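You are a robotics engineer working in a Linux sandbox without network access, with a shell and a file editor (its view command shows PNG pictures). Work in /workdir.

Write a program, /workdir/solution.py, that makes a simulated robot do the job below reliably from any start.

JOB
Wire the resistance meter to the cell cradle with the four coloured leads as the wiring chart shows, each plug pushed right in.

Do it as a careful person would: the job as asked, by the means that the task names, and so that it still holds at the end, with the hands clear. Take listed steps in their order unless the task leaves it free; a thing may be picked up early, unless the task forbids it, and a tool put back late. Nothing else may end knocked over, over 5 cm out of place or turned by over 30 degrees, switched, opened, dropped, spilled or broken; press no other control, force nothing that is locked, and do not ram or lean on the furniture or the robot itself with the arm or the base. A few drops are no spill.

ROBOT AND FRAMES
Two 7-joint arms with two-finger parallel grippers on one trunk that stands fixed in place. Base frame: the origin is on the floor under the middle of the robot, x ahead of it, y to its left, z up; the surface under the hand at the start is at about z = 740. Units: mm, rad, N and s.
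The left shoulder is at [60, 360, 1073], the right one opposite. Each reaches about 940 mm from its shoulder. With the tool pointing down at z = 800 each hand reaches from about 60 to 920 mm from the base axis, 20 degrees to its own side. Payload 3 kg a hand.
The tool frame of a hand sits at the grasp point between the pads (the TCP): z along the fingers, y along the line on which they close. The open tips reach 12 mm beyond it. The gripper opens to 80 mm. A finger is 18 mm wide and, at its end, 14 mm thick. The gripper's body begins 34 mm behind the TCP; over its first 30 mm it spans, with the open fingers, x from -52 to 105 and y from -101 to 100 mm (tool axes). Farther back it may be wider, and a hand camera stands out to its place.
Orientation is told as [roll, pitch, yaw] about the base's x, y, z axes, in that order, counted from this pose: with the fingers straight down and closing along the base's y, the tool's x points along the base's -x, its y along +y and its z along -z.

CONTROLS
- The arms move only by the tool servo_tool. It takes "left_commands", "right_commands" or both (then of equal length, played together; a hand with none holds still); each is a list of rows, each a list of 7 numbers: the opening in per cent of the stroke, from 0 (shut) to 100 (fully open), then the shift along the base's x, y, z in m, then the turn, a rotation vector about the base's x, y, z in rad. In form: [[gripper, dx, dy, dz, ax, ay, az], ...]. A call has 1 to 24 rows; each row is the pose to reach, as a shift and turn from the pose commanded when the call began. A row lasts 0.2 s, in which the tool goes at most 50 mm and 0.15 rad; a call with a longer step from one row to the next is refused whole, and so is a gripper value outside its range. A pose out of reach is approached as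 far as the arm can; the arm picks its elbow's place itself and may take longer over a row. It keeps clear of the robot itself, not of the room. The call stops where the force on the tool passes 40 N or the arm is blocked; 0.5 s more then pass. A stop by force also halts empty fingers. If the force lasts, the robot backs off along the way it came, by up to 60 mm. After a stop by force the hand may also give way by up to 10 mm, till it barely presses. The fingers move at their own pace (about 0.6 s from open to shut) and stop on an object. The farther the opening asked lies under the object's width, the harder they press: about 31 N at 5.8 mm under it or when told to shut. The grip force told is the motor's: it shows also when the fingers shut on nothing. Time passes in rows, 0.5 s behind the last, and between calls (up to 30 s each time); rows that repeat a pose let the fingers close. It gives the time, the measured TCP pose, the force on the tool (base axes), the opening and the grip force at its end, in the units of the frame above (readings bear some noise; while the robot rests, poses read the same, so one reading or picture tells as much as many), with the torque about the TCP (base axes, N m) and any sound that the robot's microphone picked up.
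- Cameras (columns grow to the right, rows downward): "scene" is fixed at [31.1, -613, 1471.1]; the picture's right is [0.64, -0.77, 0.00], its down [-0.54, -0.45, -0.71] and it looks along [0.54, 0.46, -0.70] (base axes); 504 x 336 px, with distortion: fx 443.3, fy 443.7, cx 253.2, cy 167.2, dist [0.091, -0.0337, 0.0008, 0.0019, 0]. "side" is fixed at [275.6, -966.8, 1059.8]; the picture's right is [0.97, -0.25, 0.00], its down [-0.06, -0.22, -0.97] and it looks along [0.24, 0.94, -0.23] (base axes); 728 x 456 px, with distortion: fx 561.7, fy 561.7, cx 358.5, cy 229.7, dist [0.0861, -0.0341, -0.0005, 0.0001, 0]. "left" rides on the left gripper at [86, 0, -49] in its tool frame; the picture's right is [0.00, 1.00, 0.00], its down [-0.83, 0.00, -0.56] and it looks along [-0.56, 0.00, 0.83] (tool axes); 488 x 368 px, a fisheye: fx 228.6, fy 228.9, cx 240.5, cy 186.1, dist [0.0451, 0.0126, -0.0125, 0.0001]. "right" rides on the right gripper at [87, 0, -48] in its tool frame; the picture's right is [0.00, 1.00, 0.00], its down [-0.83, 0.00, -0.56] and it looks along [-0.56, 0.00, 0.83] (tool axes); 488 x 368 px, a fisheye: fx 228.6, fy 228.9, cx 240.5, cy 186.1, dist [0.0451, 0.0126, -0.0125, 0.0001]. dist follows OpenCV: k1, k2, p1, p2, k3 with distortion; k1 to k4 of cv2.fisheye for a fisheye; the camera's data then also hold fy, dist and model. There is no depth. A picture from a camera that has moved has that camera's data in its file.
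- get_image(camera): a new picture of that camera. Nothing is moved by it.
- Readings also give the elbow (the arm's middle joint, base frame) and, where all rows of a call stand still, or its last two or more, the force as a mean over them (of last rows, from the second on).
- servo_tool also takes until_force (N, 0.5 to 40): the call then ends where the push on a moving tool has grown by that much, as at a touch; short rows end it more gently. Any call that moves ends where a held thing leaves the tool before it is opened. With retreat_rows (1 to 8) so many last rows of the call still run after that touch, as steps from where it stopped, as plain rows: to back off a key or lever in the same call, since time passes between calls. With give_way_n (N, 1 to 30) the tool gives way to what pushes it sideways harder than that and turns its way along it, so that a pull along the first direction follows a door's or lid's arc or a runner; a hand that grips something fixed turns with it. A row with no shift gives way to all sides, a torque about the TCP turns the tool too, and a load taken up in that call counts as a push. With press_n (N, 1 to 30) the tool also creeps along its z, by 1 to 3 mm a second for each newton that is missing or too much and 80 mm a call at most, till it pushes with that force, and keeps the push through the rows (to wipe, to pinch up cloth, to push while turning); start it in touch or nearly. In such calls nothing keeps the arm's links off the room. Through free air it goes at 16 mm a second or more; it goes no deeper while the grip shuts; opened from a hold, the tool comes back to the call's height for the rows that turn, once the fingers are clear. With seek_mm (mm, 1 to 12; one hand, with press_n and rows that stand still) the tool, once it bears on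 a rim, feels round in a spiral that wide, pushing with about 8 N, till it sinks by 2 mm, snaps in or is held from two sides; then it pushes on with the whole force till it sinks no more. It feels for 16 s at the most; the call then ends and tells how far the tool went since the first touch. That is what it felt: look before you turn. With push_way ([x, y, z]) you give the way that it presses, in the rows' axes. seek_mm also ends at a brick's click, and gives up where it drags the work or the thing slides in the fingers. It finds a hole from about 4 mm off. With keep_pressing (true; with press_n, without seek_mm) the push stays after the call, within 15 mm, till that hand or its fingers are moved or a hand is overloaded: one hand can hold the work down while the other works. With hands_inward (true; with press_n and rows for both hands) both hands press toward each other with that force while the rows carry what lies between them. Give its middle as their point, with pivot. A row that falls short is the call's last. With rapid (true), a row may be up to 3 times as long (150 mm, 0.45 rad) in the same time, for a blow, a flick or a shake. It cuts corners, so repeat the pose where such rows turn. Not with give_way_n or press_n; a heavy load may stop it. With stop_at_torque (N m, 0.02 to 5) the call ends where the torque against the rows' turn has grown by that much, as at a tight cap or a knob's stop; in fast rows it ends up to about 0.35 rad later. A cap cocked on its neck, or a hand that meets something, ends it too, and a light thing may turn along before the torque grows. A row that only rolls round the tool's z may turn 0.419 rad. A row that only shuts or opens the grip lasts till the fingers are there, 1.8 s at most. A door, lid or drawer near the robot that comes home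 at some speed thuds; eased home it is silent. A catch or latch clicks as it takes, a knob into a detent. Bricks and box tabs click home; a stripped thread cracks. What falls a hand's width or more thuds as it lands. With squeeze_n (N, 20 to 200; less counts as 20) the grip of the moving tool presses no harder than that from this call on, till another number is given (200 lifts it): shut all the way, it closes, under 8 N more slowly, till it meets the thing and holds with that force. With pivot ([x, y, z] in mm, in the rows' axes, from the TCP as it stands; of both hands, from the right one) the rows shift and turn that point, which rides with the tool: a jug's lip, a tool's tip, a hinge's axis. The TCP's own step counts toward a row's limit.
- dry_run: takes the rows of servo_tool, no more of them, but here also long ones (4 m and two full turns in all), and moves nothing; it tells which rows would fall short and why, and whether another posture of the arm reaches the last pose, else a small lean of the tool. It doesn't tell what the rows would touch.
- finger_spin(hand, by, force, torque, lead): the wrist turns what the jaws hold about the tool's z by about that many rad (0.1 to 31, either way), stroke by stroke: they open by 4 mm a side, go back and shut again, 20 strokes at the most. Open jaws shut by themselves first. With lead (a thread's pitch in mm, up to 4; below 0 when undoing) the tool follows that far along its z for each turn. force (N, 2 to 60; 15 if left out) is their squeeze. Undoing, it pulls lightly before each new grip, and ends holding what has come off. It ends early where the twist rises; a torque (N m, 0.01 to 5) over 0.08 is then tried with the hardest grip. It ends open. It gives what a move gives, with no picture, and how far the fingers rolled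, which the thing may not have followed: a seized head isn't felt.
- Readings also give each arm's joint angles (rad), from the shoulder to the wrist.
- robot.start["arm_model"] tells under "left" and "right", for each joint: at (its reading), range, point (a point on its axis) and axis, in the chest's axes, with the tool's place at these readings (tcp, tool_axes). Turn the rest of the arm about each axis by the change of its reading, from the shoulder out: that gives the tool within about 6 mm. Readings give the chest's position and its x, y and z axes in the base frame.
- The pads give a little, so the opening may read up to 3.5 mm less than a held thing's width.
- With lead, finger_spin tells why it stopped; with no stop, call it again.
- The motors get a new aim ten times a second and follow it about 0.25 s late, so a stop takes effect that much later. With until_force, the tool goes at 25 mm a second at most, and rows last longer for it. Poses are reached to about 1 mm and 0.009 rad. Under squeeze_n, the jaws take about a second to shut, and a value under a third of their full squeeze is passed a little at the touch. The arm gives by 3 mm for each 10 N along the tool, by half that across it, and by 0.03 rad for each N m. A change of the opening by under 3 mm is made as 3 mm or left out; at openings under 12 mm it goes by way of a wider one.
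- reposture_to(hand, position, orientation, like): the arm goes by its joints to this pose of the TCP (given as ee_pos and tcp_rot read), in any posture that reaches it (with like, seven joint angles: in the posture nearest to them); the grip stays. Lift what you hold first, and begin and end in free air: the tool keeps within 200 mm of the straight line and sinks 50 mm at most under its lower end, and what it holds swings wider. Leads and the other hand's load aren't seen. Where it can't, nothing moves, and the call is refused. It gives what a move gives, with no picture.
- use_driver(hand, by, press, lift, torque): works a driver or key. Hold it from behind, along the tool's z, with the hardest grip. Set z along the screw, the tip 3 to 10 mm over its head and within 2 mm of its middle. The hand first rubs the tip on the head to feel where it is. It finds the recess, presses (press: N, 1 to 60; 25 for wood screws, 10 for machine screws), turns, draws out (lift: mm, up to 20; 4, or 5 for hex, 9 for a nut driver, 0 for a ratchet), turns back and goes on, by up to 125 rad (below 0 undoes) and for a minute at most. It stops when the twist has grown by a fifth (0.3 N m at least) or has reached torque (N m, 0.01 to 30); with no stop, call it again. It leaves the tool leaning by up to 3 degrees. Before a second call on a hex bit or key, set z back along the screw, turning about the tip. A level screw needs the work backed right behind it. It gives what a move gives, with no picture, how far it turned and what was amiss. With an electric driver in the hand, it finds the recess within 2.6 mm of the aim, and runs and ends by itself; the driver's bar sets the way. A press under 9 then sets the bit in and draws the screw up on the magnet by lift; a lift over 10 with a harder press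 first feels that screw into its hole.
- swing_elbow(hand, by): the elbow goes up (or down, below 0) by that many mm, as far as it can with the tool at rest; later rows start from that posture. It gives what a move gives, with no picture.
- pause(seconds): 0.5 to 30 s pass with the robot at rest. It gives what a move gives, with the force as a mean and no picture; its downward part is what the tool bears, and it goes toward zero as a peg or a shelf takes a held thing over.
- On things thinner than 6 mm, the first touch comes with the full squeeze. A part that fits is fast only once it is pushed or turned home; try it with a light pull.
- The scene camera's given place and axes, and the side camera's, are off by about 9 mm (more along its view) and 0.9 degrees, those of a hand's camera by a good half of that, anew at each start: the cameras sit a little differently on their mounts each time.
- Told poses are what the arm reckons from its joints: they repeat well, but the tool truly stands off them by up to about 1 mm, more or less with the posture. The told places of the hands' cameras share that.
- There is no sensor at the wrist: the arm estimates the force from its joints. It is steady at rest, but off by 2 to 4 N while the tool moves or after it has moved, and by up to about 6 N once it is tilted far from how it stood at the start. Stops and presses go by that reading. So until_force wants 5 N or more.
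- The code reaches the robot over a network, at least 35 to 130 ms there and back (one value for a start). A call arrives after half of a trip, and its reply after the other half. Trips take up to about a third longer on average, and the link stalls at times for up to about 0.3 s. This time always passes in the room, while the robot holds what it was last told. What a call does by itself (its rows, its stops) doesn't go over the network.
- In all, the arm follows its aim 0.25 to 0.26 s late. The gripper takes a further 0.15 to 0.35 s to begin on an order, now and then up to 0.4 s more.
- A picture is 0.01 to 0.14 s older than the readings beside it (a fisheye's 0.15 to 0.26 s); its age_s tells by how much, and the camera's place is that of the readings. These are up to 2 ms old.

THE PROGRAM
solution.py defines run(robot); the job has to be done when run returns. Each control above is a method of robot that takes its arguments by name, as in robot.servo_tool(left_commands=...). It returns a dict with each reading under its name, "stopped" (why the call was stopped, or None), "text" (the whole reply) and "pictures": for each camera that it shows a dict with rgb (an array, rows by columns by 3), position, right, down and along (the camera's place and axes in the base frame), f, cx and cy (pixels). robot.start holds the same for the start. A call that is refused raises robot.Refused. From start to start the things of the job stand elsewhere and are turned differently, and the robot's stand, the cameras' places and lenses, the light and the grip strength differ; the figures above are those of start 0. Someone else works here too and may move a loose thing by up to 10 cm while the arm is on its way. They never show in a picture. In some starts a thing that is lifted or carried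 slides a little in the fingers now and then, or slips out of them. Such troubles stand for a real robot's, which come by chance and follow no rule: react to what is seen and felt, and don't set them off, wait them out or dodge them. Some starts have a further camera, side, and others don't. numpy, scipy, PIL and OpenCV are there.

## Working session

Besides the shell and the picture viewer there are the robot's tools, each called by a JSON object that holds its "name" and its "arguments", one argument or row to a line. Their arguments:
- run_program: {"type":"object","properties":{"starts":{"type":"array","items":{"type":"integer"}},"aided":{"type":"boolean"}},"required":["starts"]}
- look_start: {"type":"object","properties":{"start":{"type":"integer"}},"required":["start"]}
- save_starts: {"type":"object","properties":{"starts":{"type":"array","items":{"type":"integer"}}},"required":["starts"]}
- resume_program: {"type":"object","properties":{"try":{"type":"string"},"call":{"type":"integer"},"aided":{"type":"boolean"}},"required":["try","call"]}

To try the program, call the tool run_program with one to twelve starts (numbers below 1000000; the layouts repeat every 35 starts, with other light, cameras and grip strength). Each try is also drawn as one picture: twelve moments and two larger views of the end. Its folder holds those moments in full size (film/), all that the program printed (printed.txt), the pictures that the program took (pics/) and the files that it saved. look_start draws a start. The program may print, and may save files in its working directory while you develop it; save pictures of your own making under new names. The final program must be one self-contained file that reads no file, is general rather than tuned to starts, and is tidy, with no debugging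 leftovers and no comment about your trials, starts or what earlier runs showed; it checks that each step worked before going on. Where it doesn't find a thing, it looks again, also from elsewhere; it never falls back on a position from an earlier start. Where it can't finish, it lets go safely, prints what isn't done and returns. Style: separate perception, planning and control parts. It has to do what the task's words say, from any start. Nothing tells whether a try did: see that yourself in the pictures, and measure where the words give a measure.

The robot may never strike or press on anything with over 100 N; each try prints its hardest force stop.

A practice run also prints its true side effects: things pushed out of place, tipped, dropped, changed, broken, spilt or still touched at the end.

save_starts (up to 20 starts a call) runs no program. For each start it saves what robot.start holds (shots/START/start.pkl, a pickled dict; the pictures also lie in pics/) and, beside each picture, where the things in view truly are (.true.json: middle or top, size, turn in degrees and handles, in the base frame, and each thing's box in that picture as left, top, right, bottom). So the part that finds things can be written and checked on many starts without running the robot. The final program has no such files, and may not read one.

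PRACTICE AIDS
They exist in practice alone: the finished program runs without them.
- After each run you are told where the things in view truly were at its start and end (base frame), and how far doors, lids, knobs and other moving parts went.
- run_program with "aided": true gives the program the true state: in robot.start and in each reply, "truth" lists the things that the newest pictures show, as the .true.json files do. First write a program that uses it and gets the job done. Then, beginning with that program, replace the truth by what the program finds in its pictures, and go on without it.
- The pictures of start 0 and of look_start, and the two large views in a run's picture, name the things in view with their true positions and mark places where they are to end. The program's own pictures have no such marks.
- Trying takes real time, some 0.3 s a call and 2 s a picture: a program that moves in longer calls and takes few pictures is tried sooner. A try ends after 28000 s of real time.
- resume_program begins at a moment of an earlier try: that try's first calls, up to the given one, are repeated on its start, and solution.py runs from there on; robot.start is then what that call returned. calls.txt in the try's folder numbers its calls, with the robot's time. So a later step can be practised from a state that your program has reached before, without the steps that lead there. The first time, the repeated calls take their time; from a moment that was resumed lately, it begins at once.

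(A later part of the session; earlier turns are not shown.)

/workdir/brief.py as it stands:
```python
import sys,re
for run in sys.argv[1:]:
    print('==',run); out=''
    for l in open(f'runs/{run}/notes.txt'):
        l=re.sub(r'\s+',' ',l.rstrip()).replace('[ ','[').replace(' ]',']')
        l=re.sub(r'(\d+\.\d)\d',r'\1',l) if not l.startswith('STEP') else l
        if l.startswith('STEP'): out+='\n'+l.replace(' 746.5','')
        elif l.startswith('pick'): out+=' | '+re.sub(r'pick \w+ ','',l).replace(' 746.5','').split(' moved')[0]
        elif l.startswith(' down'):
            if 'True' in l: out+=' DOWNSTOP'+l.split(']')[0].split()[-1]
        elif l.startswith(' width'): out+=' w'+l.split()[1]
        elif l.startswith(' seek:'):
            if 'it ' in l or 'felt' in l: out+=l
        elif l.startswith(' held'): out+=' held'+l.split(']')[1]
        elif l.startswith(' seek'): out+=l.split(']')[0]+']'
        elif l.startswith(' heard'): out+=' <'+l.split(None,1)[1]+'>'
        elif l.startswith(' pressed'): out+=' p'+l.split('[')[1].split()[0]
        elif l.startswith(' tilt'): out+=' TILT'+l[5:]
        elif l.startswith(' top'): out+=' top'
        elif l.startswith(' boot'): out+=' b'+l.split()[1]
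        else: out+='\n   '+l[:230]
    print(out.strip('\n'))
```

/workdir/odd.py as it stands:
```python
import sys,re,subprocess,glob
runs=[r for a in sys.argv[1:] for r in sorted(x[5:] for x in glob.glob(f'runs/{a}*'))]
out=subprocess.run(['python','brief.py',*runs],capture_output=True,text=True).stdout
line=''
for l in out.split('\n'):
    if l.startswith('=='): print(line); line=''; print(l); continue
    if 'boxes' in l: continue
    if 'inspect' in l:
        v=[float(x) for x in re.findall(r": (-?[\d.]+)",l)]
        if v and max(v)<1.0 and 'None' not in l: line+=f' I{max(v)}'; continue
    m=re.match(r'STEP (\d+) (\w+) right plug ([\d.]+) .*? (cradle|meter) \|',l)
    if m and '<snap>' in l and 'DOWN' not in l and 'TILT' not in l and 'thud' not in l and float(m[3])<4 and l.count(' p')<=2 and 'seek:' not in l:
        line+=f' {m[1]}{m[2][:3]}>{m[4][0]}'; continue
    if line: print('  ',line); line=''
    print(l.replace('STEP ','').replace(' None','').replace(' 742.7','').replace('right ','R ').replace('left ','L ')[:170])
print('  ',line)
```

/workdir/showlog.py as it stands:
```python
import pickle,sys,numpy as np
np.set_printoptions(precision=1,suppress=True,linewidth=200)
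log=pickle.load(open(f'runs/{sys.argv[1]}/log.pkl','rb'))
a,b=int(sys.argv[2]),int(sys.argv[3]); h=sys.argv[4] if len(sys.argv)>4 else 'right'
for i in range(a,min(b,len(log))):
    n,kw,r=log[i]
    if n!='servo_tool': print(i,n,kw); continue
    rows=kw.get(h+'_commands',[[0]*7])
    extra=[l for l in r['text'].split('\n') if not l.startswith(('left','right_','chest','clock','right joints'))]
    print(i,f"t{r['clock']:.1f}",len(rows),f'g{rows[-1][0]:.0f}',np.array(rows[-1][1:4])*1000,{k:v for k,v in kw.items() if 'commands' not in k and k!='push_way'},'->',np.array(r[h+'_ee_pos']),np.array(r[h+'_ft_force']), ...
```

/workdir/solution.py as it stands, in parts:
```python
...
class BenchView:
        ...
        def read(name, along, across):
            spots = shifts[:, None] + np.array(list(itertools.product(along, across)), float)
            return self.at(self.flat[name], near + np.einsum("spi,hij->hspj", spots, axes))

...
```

{"name": "run_program", "arguments": {
  "starts": [62,55,63,36,47,49],
  "aided": true
}}

```text
start 62: the program ran to its end; ended at 617 s after 279 calls; force stops 0; side effects: none; picture: runs/019_start62/film.png
truly, at the start (base frame, mm): red lead middle [658.0, -202.0, 743.0]; red plug middle [656.0, 32.0, 746.0], turned -179.0 degrees; red plug middle [660.0, -436.0, 746.0], turned -179.0 degrees; yellow lead middle [591.0, -121.0, 743.0]; yellow plug middle [661.0, 105.0, 746.0], turned -15.0 degrees; yellow plug middle [528.0, -346.0, 746.0], turned -13.0 degrees; blue lead middle [735.0, -121.0, 743.0]; blue plug middle [745.0, 114.0, 746.0], turned -3.0 degrees; blue plug middle [729.0, -354.0, 746.0], turned 178.0 degrees; black lead middle [594.0, -172.0, 744.0]; black plug middle [600.0, 60.0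, 746.0], turned -2.0 degrees; black plug middle [593.0, -405.0, 746.0], turned 179.0 degrees; red tape gun middle [709.0, 264.0, 769.0], turned 10.0 degrees
truly, at the end (base frame, mm): red lead middle [676.0, -114.0, 755.0]; red plug middle [774.0, 35.0, 774.0], turned -94.0 degrees; red plug middle [774.0, -259.0, 774.0], turned 64.0 degrees; yellow lead middle [685.0, -170.0, 763.0]; yellow plug middle [774.0, -3.0, 774.0], turned 91.0 degrees; yellow plug middle [774.0, -335.0, 774.0], turned 59.0 degrees; blue lead middle [659.0, -130.0, 753.0]; blue plug middle [774.0, -41.0, 774.0], turned 92.0 degrees; blue plug middle [774.0, -221.0, 774.0], turned 87.0 degrees; black lead middle [662.0, -188.0, 755.0]; black plug middle [774.0, -79.0, 774.0], turned 93.0 degrees; black plug middle [774.0, -297.0, 774.0], turned -88.0 degrees; scrap tray middle [630.0, -635.0, 755.0], turned -87.0 degrees; brown carton back bottom flap middle [584.0, 495.0, 751.0], turned to 0.0 degrees (shut 90.0, open 0.0); brown carton right bottom flap middle [588.0, 465.0, 744.0], turned to -0.0 degrees (shut 90.0, open 0.0); burnt anvil middle [685.0, -730.0, 754.0], turned -90.0 degrees
truly, parts that move: brown carton back bottom flap turns from 90 (shut) to 0 (open) degrees: 0 at the start, 0 to 0 on the way, 0 at the end; brown carton right bottom flap turns from 90 (shut) to 0 (open) degrees: -0 at the start, -0 to -0 on the way, -0 at the end; brown carton right wall turns from 90 (shut) to 0 (open) degrees: 2 at the start, 2 to 2 on the way, 2 at the end; brown carton back wall turns from 90 (shut) to 0 (open) degrees: 178 at the start, 178 to 178 on the way, 178 at the end; brown carton right top flap turns from 90 (shut) to 0 (open) degrees: -0 at the start, -0 to -0 on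 the way, -0 at the end

start 55: the program ran to its end; ended at 539 s after 245 calls; force stops 0; side effects: none; picture: runs/019_start55/film.png
truly, at the start (base frame, mm): red lead middle [664.0, -232.0, 743.0]; red plug middle [657.0, 2.0, 746.0], turned -178.0 degrees; red plug middle [671.0, -466.0, 746.0], turned -178.0 degrees; yellow lead middle [565.0, -170.0, 743.0]; yellow plug middle [561.0, 64.0, 746.0], turned 2.0 degrees; yellow plug middle [576.0, -402.0, 747.0], turned 179.0 degrees; blue lead middle [730.0, -184.0, 743.0]; blue plug middle [746.0, 51.0, 746.0], turned -4.0 degrees; blue plug middle [718.0, -417.0, 746.0], turned 177.0 degrees; black lead middle [580.0, -259.0, 743.0]; black plug middle [595.0, -26.0, 746.0], turned -3.0 degrees; black plug middle [569.0, -493.0, 746.0], turned 178.0 degrees; scrap tray middle [630.0, -685.0, 755.0], turned -87.0 degrees
truly, at the end (base frame, mm): red lead middle [674.0, -162.0, 755.0]; red plug middle [774.0, -15.0, 774.0], turned 104.0 degrees; red plug middle [774.0, -309.0, 774.0], turned -69.0 degrees; yellow lead middle [683.0, -219.0, 762.0]; yellow plug middle [774.0, -53.0, 774.0], turned -89.0 degrees; yellow plug middle [774.0, -385.0, 774.0], turned 91.0 degrees; blue lead middle [668.0, -162.0, 754.0]; blue plug middle [774.0, -91.0, 774.0], turned -93.0 degrees; blue plug middle [774.0, -271.0, 774.0], turned 89.0 degrees; black lead middle [672.0, -243.0, 756.0]; black plug middle [774.0, -129.0, 774.0], turned 91.0 degrees; black plug middle [774.0, -347.0, 774.0], turned 77.0 degrees; scrap tray middle [630.0, -685.0, 755.0], turned -87.0 degrees; brown carton back bottom flap middle [584.0, 445.0, 751.0], turned to 0.0 degrees (shut 90.0, open 0.0);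 brown carton right bottom flap middle [588.0, 415.0, 744.0], turned to -0.0 degrees (shut 90.0, open 0.0); burnt anvil middle [685.0, -780.0, 754.0], turned -90.0 degrees
truly, parts that move: brown carton back bottom flap turns from 90 (shut) to 0 (open) degrees: 0 at the start, 0 to 0 on the way, 0 at the end; brown carton right bottom flap turns from 90 (shut) to 0 (open) degrees: -0 at the start, -0 to -0 on the way, -0 at the end; brown carton back wall turns from 90 (shut) to 0 (open) degrees: 178 at the start, 178 to 178 on the way, 178 at the end; brown carton right wall turns from 90 (shut) to 0 (open) degrees: 2 at the start, 2 to 2 on the way, 2 at the end

start 63: the program ran to its end; ended at 491 s after 228 calls; force stops 0; side effects: none; picture: runs/019_start63/film.png
truly, at the start (base frame, mm): red lead middle [647.0, -145.0, 743.0]; red plug middle [654.0, 89.0, 746.0], turned 179.0 degrees; red plug middle [640.0, -379.0, 746.0], turned 179.0 degrees; yellow lead middle [537.0, -121.0, 743.0]; yellow plug middle [549.0, 113.0, 746.0], turned 178.0 degrees; yellow plug middle [526.0, -354.0, 746.0], turned 177.0 degrees; blue lead middle [703.0, -127.0, 743.0]; blue plug middle [725.0, 107.0, 746.0], turned -6.0 degrees; blue plug middle [685.0, -359.0, 746.0], turned 175.0 degrees; black lead middle [583.0, -201.0, 743.0]; black plug middle [618.0, 31.0, 746.0], turned -8.0 degrees; black plug middle [551.0, -433.0, 746.0], turned 172.0 degrees; red tape gun middle [709.0, 264.0, 769.0], turned 10.0 degrees; scrap tray middle [630.0, -635.0, 755.0], turned -87.0 degrees; brown carton right bottom flap middle [587.0, 465.0, 744.0], turned to -0.0 degrees (shut 90.0, open 0.0)
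truly, at the end (base frame, mm): red lead middle [674.0, -112.0, 754.0]; red plug middle [774.0, 35.0, 774.0], turned 98.0 degrees; red plug middle [774.0, -259.0, 774.0], turned 87.0 degrees; yellow lead middle [685.0, -171.0, 762.0]; yellow plug middle [774.0, -3.0, 774.0], turned 93.0 degrees; yellow plug middle [774.0, -335.0, 774.0], turned 88.0 degrees; blue lead middle [659.0, -128.0, 754.0]; blue plug middle [774.0, -41.0, 774.0], turned -94.0 degrees; blue plug middle [774.0, -221.0, 774.0], turned -88.0 degrees; black lead middle [662.0, -187.0, 754.0]; black plug middle [774.0, -79.0, 774.0], turned 93.0 degrees; black plug middle [774.0, -297.0, 774.0], turned 86.0 degrees; scrap tray middle [630.0, -635.0, 755.0], turned -87.0 degrees; brown carton back bottom flap middle [583.0, 495.0, 751.0], turned to 0.0 degrees (shut 90.0, open 0.0); brown carton right bottom flap middle [587.0, 465.0, 744.0], turned to -0.0 degrees (shut 90.0, open 0.0); burnt anvil middle [685.0, -730.0, 754.0], turned -90.0 degrees
truly, parts that move: brown carton right bottom flap turns from 90 (shut) to 0 (open) degrees: -0 at the start, -0 to -0 on the way, -0 at the end; brown carton back bottom flap turns from 90 (shut) to 0 (open) degrees: 0 at the start, 0 to 0 on the way, 0 at the end; brown carton right wall turns from 90 (shut) to 0 (open) degrees: 2 at the start, 2 to 2 on the way, 2 at the end; brown carton right top flap turns from 90 (shut) to 0 (open) degrees: -0 at the start, -0 to -0 on the way, -0 at the end

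start 36: the program ran to its end; ended at 514 s after 246 calls; force stops 0; side effects: none; picture: runs/019_start36/film.png
truly, at the start (base frame, mm): red lead middle [647.0, -181.0, 743.0]; red plug middle [656.0, 53.0, 746.0], turned 178.0 degrees; red plug middle [638.0, -415.0, 746.0], turned 178.0 degrees; yellow lead middle [557.0, -244.0, 743.0]; yellow plug middle [568.0, -9.0, 746.0], turned 179.0 degrees; yellow plug middle [548.0, -477.0, 746.0], turned 178.0 degrees; blue lead middle [733.0, -214.0, 743.0]; blue plug middle [740.0, 21.0, 746.0], turned -2.0 degrees; blue plug middle [729.0, -447.0, 746.0], turned 179.0 degrees; black lead middle [597.0, -167.0, 743.0]; black plug middle [600.0, 67.0, 746.0], turned 0.0 degrees; black plug middle [598.0, -401.0, 746.0], turned 180.0 degrees
truly, at the end (base frame, mm): red lead middle [674.0, -162.0, 754.0]; red plug middle [774.0, -15.0, 774.0], turned -142.0 degrees; red plug middle [774.0, -309.0, 774.0], turned -84.0 degrees; yellow lead middle [682.0, -221.0, 760.0]; yellow plug middle [774.0, -52.0, 774.0], turned 97.0 degrees; yellow plug middle [774.0, -384.0, 774.0], turned -78.0 degrees; blue lead middle [667.0, -188.0, 756.0]; blue plug middle [774.0, -91.0, 774.0], turned 90.0 degrees; blue plug middle [774.0, -271.0, 774.0], turned -89.0 degrees; black lead middle [662.0, -229.0, 754.0]; black plug middle [774.0, -129.0, 774.0], turned 93.0 degrees; black plug middle [774.0, -347.0, 774.0], turned -75.0 degrees; scrap tray middle [630.0, -685.0, 755.0], turned -87.0 degrees; brown carton back bottom flap middle [583.0, 445.0, 751.0], turned to 0.0 degrees (shut 90.0, open 0.0); brown carton right bottom flap middle [587.0, 415.0, 744.0], turned to -0.0 degrees (shut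 90.0, open 0.0); burnt anvil middle [685.0, -780.0, 754.0], turned -90.0 degrees
truly, parts that move: brown carton back bottom flap turns from 90 (shut) to 0 (open) degrees: 0 at the start, 0 to 0 on the way, 0 at the end; brown carton right bottom flap turns from 90 (shut) to 0 (open) degrees: -0 at the start, -0 to -0 on the way, -0 at the end; brown carton back wall turns from 90 (shut) to 0 (open) degrees: 178 at the start, 178 to 178 on the way, 178 at the end; brown carton right wall turns from 90 (shut) to 0 (open) degrees: 2 at the start, 2 to 2 on the way, 2 at the end

start 47: the program ran to its end; ended at 566 s after 256 calls; force stops 0; side effects: none; picture: runs/019_start47/film.png
truly, at the start (base frame, mm): red lead middle [500.0, -139.0, 743.0]; red plug middle [496.0, 95.0, 746.0], turned -179.0 degrees; red plug middle [503.0, -373.0, 746.0], turned -179.0 degrees; yellow lead middle [372.0, -113.0, 743.0]; yellow plug middle [377.0, 122.0, 746.0], turned -180.0 degrees; yellow plug middle [370.0, -346.0, 746.0], turned 179.0 degrees; blue lead middle [591.0, -170.0, 743.0]; blue plug middle [596.0, 65.0, 746.0], turned -2.0 degrees; blue plug middle [589.0, -403.0, 746.0], turned 179.0 degrees; black lead middle [435.0, -156.0, 743.0]; black plug middle [438.0, 78.0, 746.0], turned 0.0 degrees; black plug middle [435.0, -390.0, 746.0], turned 180.0 degrees; red tape gun middle [559.0, 264.0, 769.0], turned 10.0 degrees; shipping label middle [738.0, 435.0, 815.0], turned -90.0 degrees; wiring chart middle [841.0, -150.0, 919.0], turned -90.0 degrees
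truly, at the end (base frame, mm): red lead middle [525.0, -113.0, 755.0]; red plug middle [624.0, 35.0, 774.0], turned 95.0 degrees; red plug middle [624.0, -259.0, 774.0], turned -83.0 degrees; yellow lead middle [535.0, -172.0, 762.0]; yellow plug middle [624.0, -3.0, 774.0], turned 94.0 degrees; yellow plug middle [624.0, -335.0, 774.0], turned -82.0 degrees; blue lead middle [557.0, -176.0, 755.0]; blue plug middle [624.0, -41.0, 774.0], turned -93.0 degrees; blue plug middle [624.0, -221.0, 774.0], turned -88.0 degrees; black lead middle [512.0, -189.0, 753.0]; black plug middle [624.0, -79.0, 774.0], turned 92.0 degrees; black plug middle [624.0, -297.0, 774.0], turned -66.0 degrees; scrap tray middle [480.0, -635.0, 755.0], turned -87.0 degrees; brown carton right bottom flap middle [438.0, 465.0, 744.0], turned to -0.0 degrees (shut 90.0, open 0.0); brown carton back bottom flap middle [434.0, 495.0, 751.0], turned to 0.0 degrees (shut 90.0, open 0.0); brown carton right wall middle [520.0, 465.0, 744.0], turned to 2.0 degrees (shut 90.0, open 0.0)
truly, parts that move: brown carton right bottom flap turns from 90 (shut) to 0 (open) degrees: -0 at the start, -0 to -0 on the way, -0 at the end; brown carton back bottom flap turns from 90 (shut) to 0 (open) degrees: 0 at the start, 0 to 0 on the way, 0 at the end; brown carton right wall turns from 90 (shut) to 0 (open) degrees: 2 at the start, 2 to 2 on the way, 2 at the end; brown carton back wall turns from 90 (shut) to 0 (open) degrees: 178 at the start, 178 to 178 on the way, 178 at the end

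start 49: the program ran to its end; ended at 659 s after 291 calls; force stops 0; side effects: none; picture: runs/019_start49/film.png
truly, at the start (base frame, mm): red lead middle [602.0, -305.0, 743.0]; red plug middle [626.0, -73.0, 746.0], turned 171.0 degrees; red plug middle [592.0, -539.0, 746.0], turned 179.0 degrees; yellow lead middle [496.0, -267.0, 743.0]; yellow plug middle [489.0, -32.0, 746.0], turned -177.0 degrees; yellow plug middle [505.0, -500.0, 746.0], turned -178.0 degrees; blue lead middle [686.0, -261.0, 743.0]; blue plug middle [677.0, -26.0, 746.0], turned 2.0 degrees; blue plug middle [698.0, -494.0, 746.0], turned -177.0 degrees; black lead middle [574.0, -214.0, 744.0]; black plug middle [595.0, 14.0, 746.0], turned 178.0 degrees; black plug middle [549.0, -442.0, 746.0], turned -8.0 degrees; red tape gun middle [659.0, 164.0, 769.0], turned 10.0 degrees
truly, at the end (base frame, mm): red lead middle [629.0, -221.0, 759.0]; red plug middle [724.0, -65.0, 774.0], turned 90.0 degrees; red plug middle [724.0, -359.0, 774.0], turned -28.0 degrees; yellow lead middle [635.0, -271.0, 764.0]; yellow plug middle [724.0, -103.0, 774.0], turned 99.0 degrees; yellow plug middle [724.0, -435.0, 774.0], turned 85.0 degrees; blue lead middle [607.0, -239.0, 754.0]; blue plug middle [724.0, -141.0, 774.0], turned 90.0 degrees; blue plug middle [724.0, -321.0, 774.0], turned 89.0 degrees; black lead middle [607.0, -289.0, 757.0]; black plug middle [724.0, -179.0, 774.0], turned 86.0 degrees; black plug middle [724.0, -397.0, 774.0], turned 92.0 degrees; scrap tray middle [580.0, -735.0, 755.0], turned -87.0 degrees; brown carton back bottom flap middle [534.0, 395.0, 751.0], turned to 0.0 degrees (shut 90.0, open 0.0); brown carton right bottom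 flap middle [537.0, 365.0, 744.0], turned to -0.0 degrees (shut 90.0, open 0.0); brown carton front bottom flap middle [533.0, 545.0, 742.0], turned to 0.0 degrees (shut 90.0, open 0.0)
truly, parts that move: brown carton back bottom flap turns from 90 (shut) to 0 (open) degrees: 0 at the start, 0 to 0 on the way, 0 at the end; brown carton right bottom flap turns from 90 (shut) to 0 (open) degrees: -0 at the start, -0 to -0 on the way, -0 at the end; brown carton front bottom flap turns from 90 (shut) to 0 (open) degrees: 0 at the start, 0 to 0 on the way, 0 at the end; brown carton back wall turns from 90 (shut) to 0 (open) degrees: 178 at the start, 178 to 178 on the way, 178 at the end; brown carton right wall turns from 90 (shut) to 0 (open) degrees: 2 at the start, 2 to 2 on the way, 2 at the end
```

```bash
cd /workdir && python odd.py 019
```

```text
== 019_start36
21 blue R plug 6.0 [0.45 -1.57] run 5 [681. -458.] -0.47 | [728.4 -440.6] -1.5 c 6.0 -1.5 w11.6
40 blue R cord 10.0 [-0.25 1.04] run 96 [603. -115.] 0.47 | [693.0 -145.3] 1.0 c 6.0 1.0 w2.5
 60blu>c 84blu>m 108red>c 133red>m 157bla>c 180bla>m 203yel>c 226yel>m I0.8 I-0.6
== 019_start47
21 blue R plug 6.0 [0.45 -1.57] run 5 [465. -308.] -1.57 | [588.1 -397.6] -1.5 c 6.0 -1.5 w11.6
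38 blue R plug 8.2 [0.45 2.12] run 5 [466. -5.] 1.42 | [595.9 47.8] 1.6 c 8.2 2.1 w11.6
    55blu>m
80 blue R plug 1.2 [-0.2 3.37] cradle | [461.1 -323.4] -2.4 c 1.2 3.4 w11.7 seek [7.6 0.3 -1.1] TILT 0.0 3.0 b4.9 <snap> p4.4
 109red>c 133red>m 158bla>c 182bla>m 207yel>c 232yel>m I-1.5 I-1.4
== 019_start49
21 blue R plug 6.0 [0.45 -1.57] run 5 [630. -476.] -0.47 | [697.8 -487.5] -1.5 c 6.0 -1.5 w11.4
39 blue R cord 10.6 [-0.25 0.6] run 65 [587. -13.] 0.18 | [652.3 -135.1] 1.1 c 7.7 0.6 w2.9
56 blue R plug 1.4 [-0.2 0.61] meter | [650.8 7.1] 0.1 c 1.2 0.5 w12.0 seek [8.0 -0.0 -0.0] TILT 0.3 1.5 TILT 0.4 1.5 TILT 0.5 1.2
   Setback: the blue pin didn't find its socket
    83blu>m 109red>c 132blu>c
157 red R cord 9.4 [-0.25 1.52] run 80 [504. -165.] 0.99 | [620.4 -167.6] 1.6 c 6.2 1.6 w2.9
 174red>m 197bla>c 220bla>m 243yel>c 269yel>m I-0.6 I-0.9
== 019_start55
21 blue R plug 6.6 [0.45 -1.88] run 5 [633. -352.] -1.88 | [717.6 -411.1] -1.6 c 6.6 -1.8 w11.5
39 blue R cord 9.5 [0.45 2.1] run 34 [655. 48.] 2.10 | [747.0 2.1] 1.5 c 7.9 2.1 w2.5
    58blu>m 81blu>c 105red>c 128red>m 154bla>c 177yel>c
201 black R plug 18.0 [-0.2 1.57] meter | [592.2 -48.6] 1.5 c 18.0 1.5 DOWNSTOP2.6 w11.8 seek [10.7 -0.3 0.7] b5.2 <snap> p5.9
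 225yel>m I0.0 I-0.1
== 019_start62
21 blue R plug 9.0 [-0.3 1.02] run 5 [622. -293.] 1.72 | [728.5 -347.6] -1.6 c 9.0 0.9 w11.9
40 blue L plug 9.1 [0.45 1.48] run 5 [552. 1.] 0.96 | [745.3 84.7] 1.7 c 9.1 1.5 w12.0
    60blu>m 88blu>c 113red>c
137 red R cord 10.3 [-0.25 1.56] run 104 [554. -101.] 0.90 | [670.3 -80.8] 1.5 c 6.0 1.5 w2.8
154 red R plug 1.2 [-0.3 2.91] meter | [572.7 49.4] 2.5 c 1.2 2.9 w12.0 seek [3.8 0.3 0.3] TILT 0.3 4.5 b5.0 <snap> p4.5
 183bla>c 207bla>m 230yel>c 257yel>m I-0.9 I0.1
== 019_start63
21 blue L plug 8.5 [0.45 1.47] run 5 [617. 108.] 1.47 | [724.6 101.8] 1.4 c 8.5 1.4 w11.8
    40blu>m 64blu>c 88red>c 111red>m 136bla>c 159bla>m 182yel>c 205yel>m I-0.5 I0.8

   
```

View /workdir/runs/019_start49/film.png

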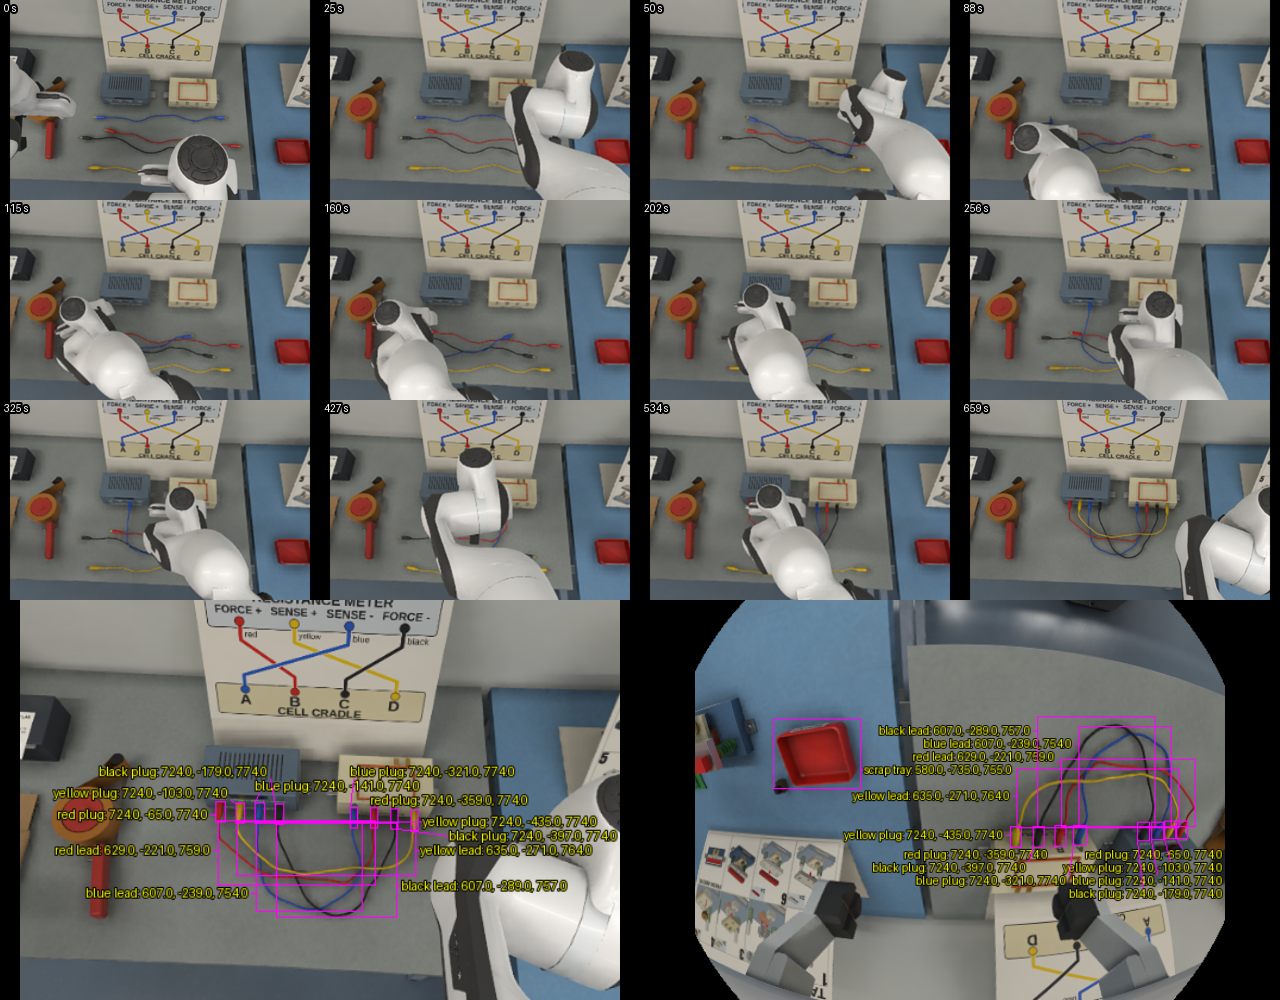

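```bash
cd /workdir && grep -h -A1 "seek:" runs/01[689]_*/notes.txt | grep -v '^--' | paste - - | sed 's/ \+/ /g' | awk '{print}' | python -c "
import sys,re
rows=[]
for l in sys.stdin:
    m=re.search(r'seek \[ ?(-?[\d.]+)',l)
    if m: rows.append((float(m[1]),l.strip()[:190]))
rows.sort()
print(len(rows))
for r in rows[:16]: print(r[1])
"; python showlog.py 019_start49 66 74 | cut -c1-330
```

```text
151
seek: ['t touch: [2.1, 0.3, -0.7]'] 	 seek [3.89 0.39 0.38]
seek: ['t touch: [5.9, 0.0, -0.1]'] 	 seek [ 4.78 -0.1 0.15]
seek: ['t touch: [4.0, -0.1, 3.9]'] 	 seek [5.56 0.29 3.68]
seek: ['t touch: [4.3, -0.4, 4.0]'] 	 seek [5.6 0.44 3.15]
seek: ['st touch: [4.1, 0.1, 1.6]'] 	 seek [6.9 0.89 1.2 ]
seek: ['st touch: [5.8, 0.0, 0.2]'] 	 seek [6.96 0.42 0.3 ]
seek: ['t touch: [4.3, -0.1, 3.1]'] 	 seek [ 6.97 -0.38 3.09]
seek: ['st touch: [3.9, 0.5, 3.7]'] 	 seek [7.19 1.29 3.72]
seek: ['t touch: [4.6, -0.1, 3.0]'] 	 seek [ 7.3 -0.11 2.82]
seek: ['t touch: [3.9, -0.2, 1.0]'] 	 seek [ 7.69 0.3 -1.13]
seek: ['st touch: [3.2, 0.3, 4.5]'] 	 seek [7.83 0.89 3.32]
seek: ['st touch: [3.9, 1.1, 3.5]'] 	 seek [7.99 0.79 2.81]
seek: ['t touch: [4.5, 0.0, -0.8]'] 	 seek [ 8.06 -0.09 -0.01]
seek: ['t touch: [6.3, 0.5, -0.4]'] 	 seek [ 8.08 0.51 -0.85]
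seek: ['st touch: [6.3, 0.1, 0.2]'] 	 seek [8.68 0.98 0.92]
seek: ['t touch: [5.6, -0.2, 0.4]'] 	 seek [9.15 0.53 0.94]
66 t140.0 3 g0 [0. 0. 0.] {'press_n': 13.0, 'seek_mm': 7.0} -> [ 710.1 -140.2  782. ] [-2.   2.4  1.2] 12.0 ['the right tool went since the first touch: [4.5, 0.0, -0.8]', 'stopped in row 3 (right hand): it sank and bears again, or is held from two sides; the commanded pose is now the measured one']
67 t142.4 9 g0 [-0.7 -0.1 -3.2] {'press_n': 13.0} -> [ 710.9 -140.3  779.1] [-13.7  -1.    3.7] 12.0 []
68 t144.8 9 g0 [-1.9  0.  -3.6] {'press_n': 13.0} -> [ 710.5 -140.2  778.5] [-13.1  -1.4   9.1] 12.0 []
69 t147.2 9 g0 [-1.4 -0.1 -6.3] {'press_n': 13.0} -> [ 710.3 -140.1  777.6] [-13.   -2.4  19.5] 12.0 []
70 t148.7 4 g0 [-30.   -0.1   0. ] {} -> [ 683.9 -140.8  769.1] [ 2.   0.4 -0.8] 12.0 []
71 t150.5 6 g0 [ 0.   0.  82.9] {} -> [ 683.7 -140.8  851.5] [-0.3  0.5  0.2] 12.0 []
72 t160.2 9 g0 [-41.3 134.5 -82.3] {'until_force': 12.0} -> [642.3  -6.1 769.5] [-1.3  2.7 -1.5] 12.0 []
73 t161.9 5 g0 [  0.   0. -14.] {'until_force': 7.0} -> [642.6  -5.6 755.6] [-0.3  1.8 -0.3] 12.0 []
```

```bash
cd /workdir && cat > final.sh <<'EOF'
#!/bin/bash
cd /workdir
cat src/*.py | grep -v -E '(^|[ :])note\(|SPY\.|^        g = step\.grasp$' > solution.py
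python -m py_compile solution.py
EOF
chmod +x final.sh && ./final.sh && wc -l solution.py && awk 'length>120{print FILENAME": "FNR": "length}' solution.py; grep -n -i -E 'note\(|SPY|pickle|open\(|truth|start [0-9]|trial|debug' solution.py; python -m pyflakes solution.py 2>&1 | head; python - <<'EOF'
import ast,re,collections
src=open('/workdir/solution.py').read()
t=ast.parse(src)
defs=set()
for n in ast.walk(t):
    if isinstance(n,(ast.FunctionDef,ast.ClassDef)): defs.add(n.name)
    if isinstance(n,(ast.Import,ast.ImportFrom)):
        for a in n.names: defs.add((a.asname or a.name).split('.')[0])
for n in t.body:
    if isinstance(n,ast.Assign):
        for x in ast.walk(n.targets[0]):
            if isinstance(x,ast.Name): defs.add(x.id)
uses=collections.Counter()
for n in ast.walk(t):
    if isinstance(n,ast.Name) and isinstance(n.ctx,ast.Load): uses[n.id]+=1
    if isinstance(n,ast.Attribute): uses[n.attr]+=1
print('unused',[d for d in sorted(defs) if not uses[d]])
# unused locals / params, and shadowed globals
glob={n.name for n in t.body if isinstance(n,(ast.FunctionDef,ast.ClassDef))}
for f in ast.walk(t):
    if isinstance(f,ast.FunctionDef):
        st={x.id for x in ast.walk(f) if isinstance(x,ast.Name) and isinstance(x.ctx,ast.Store)}|{a.arg for a in f.args.args}
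        ld={x.id for x in ast.walk(f) if isinstance(x,ast.Name) and isinstance(x.ctx,ast.Load)}
        if st-ld-{'_','self'}: print(f.name,'unused',st-ld-{'_','self'})
        if st&glob: print(f.name,'shadows',st&glob)
EOF
```

```text
1568 solution.py
solution.py: 630: 121
solution.py: 723: 121
solution.py: 1319: 122
python3.13: No module named pyflakes
unused ['__init__', '__post_init__']
peaks shadows {'apart'}
distinct shadows {'apart'}
plan_cord_grasp shadows {'run'}
plan_search shadows {'run'}
```

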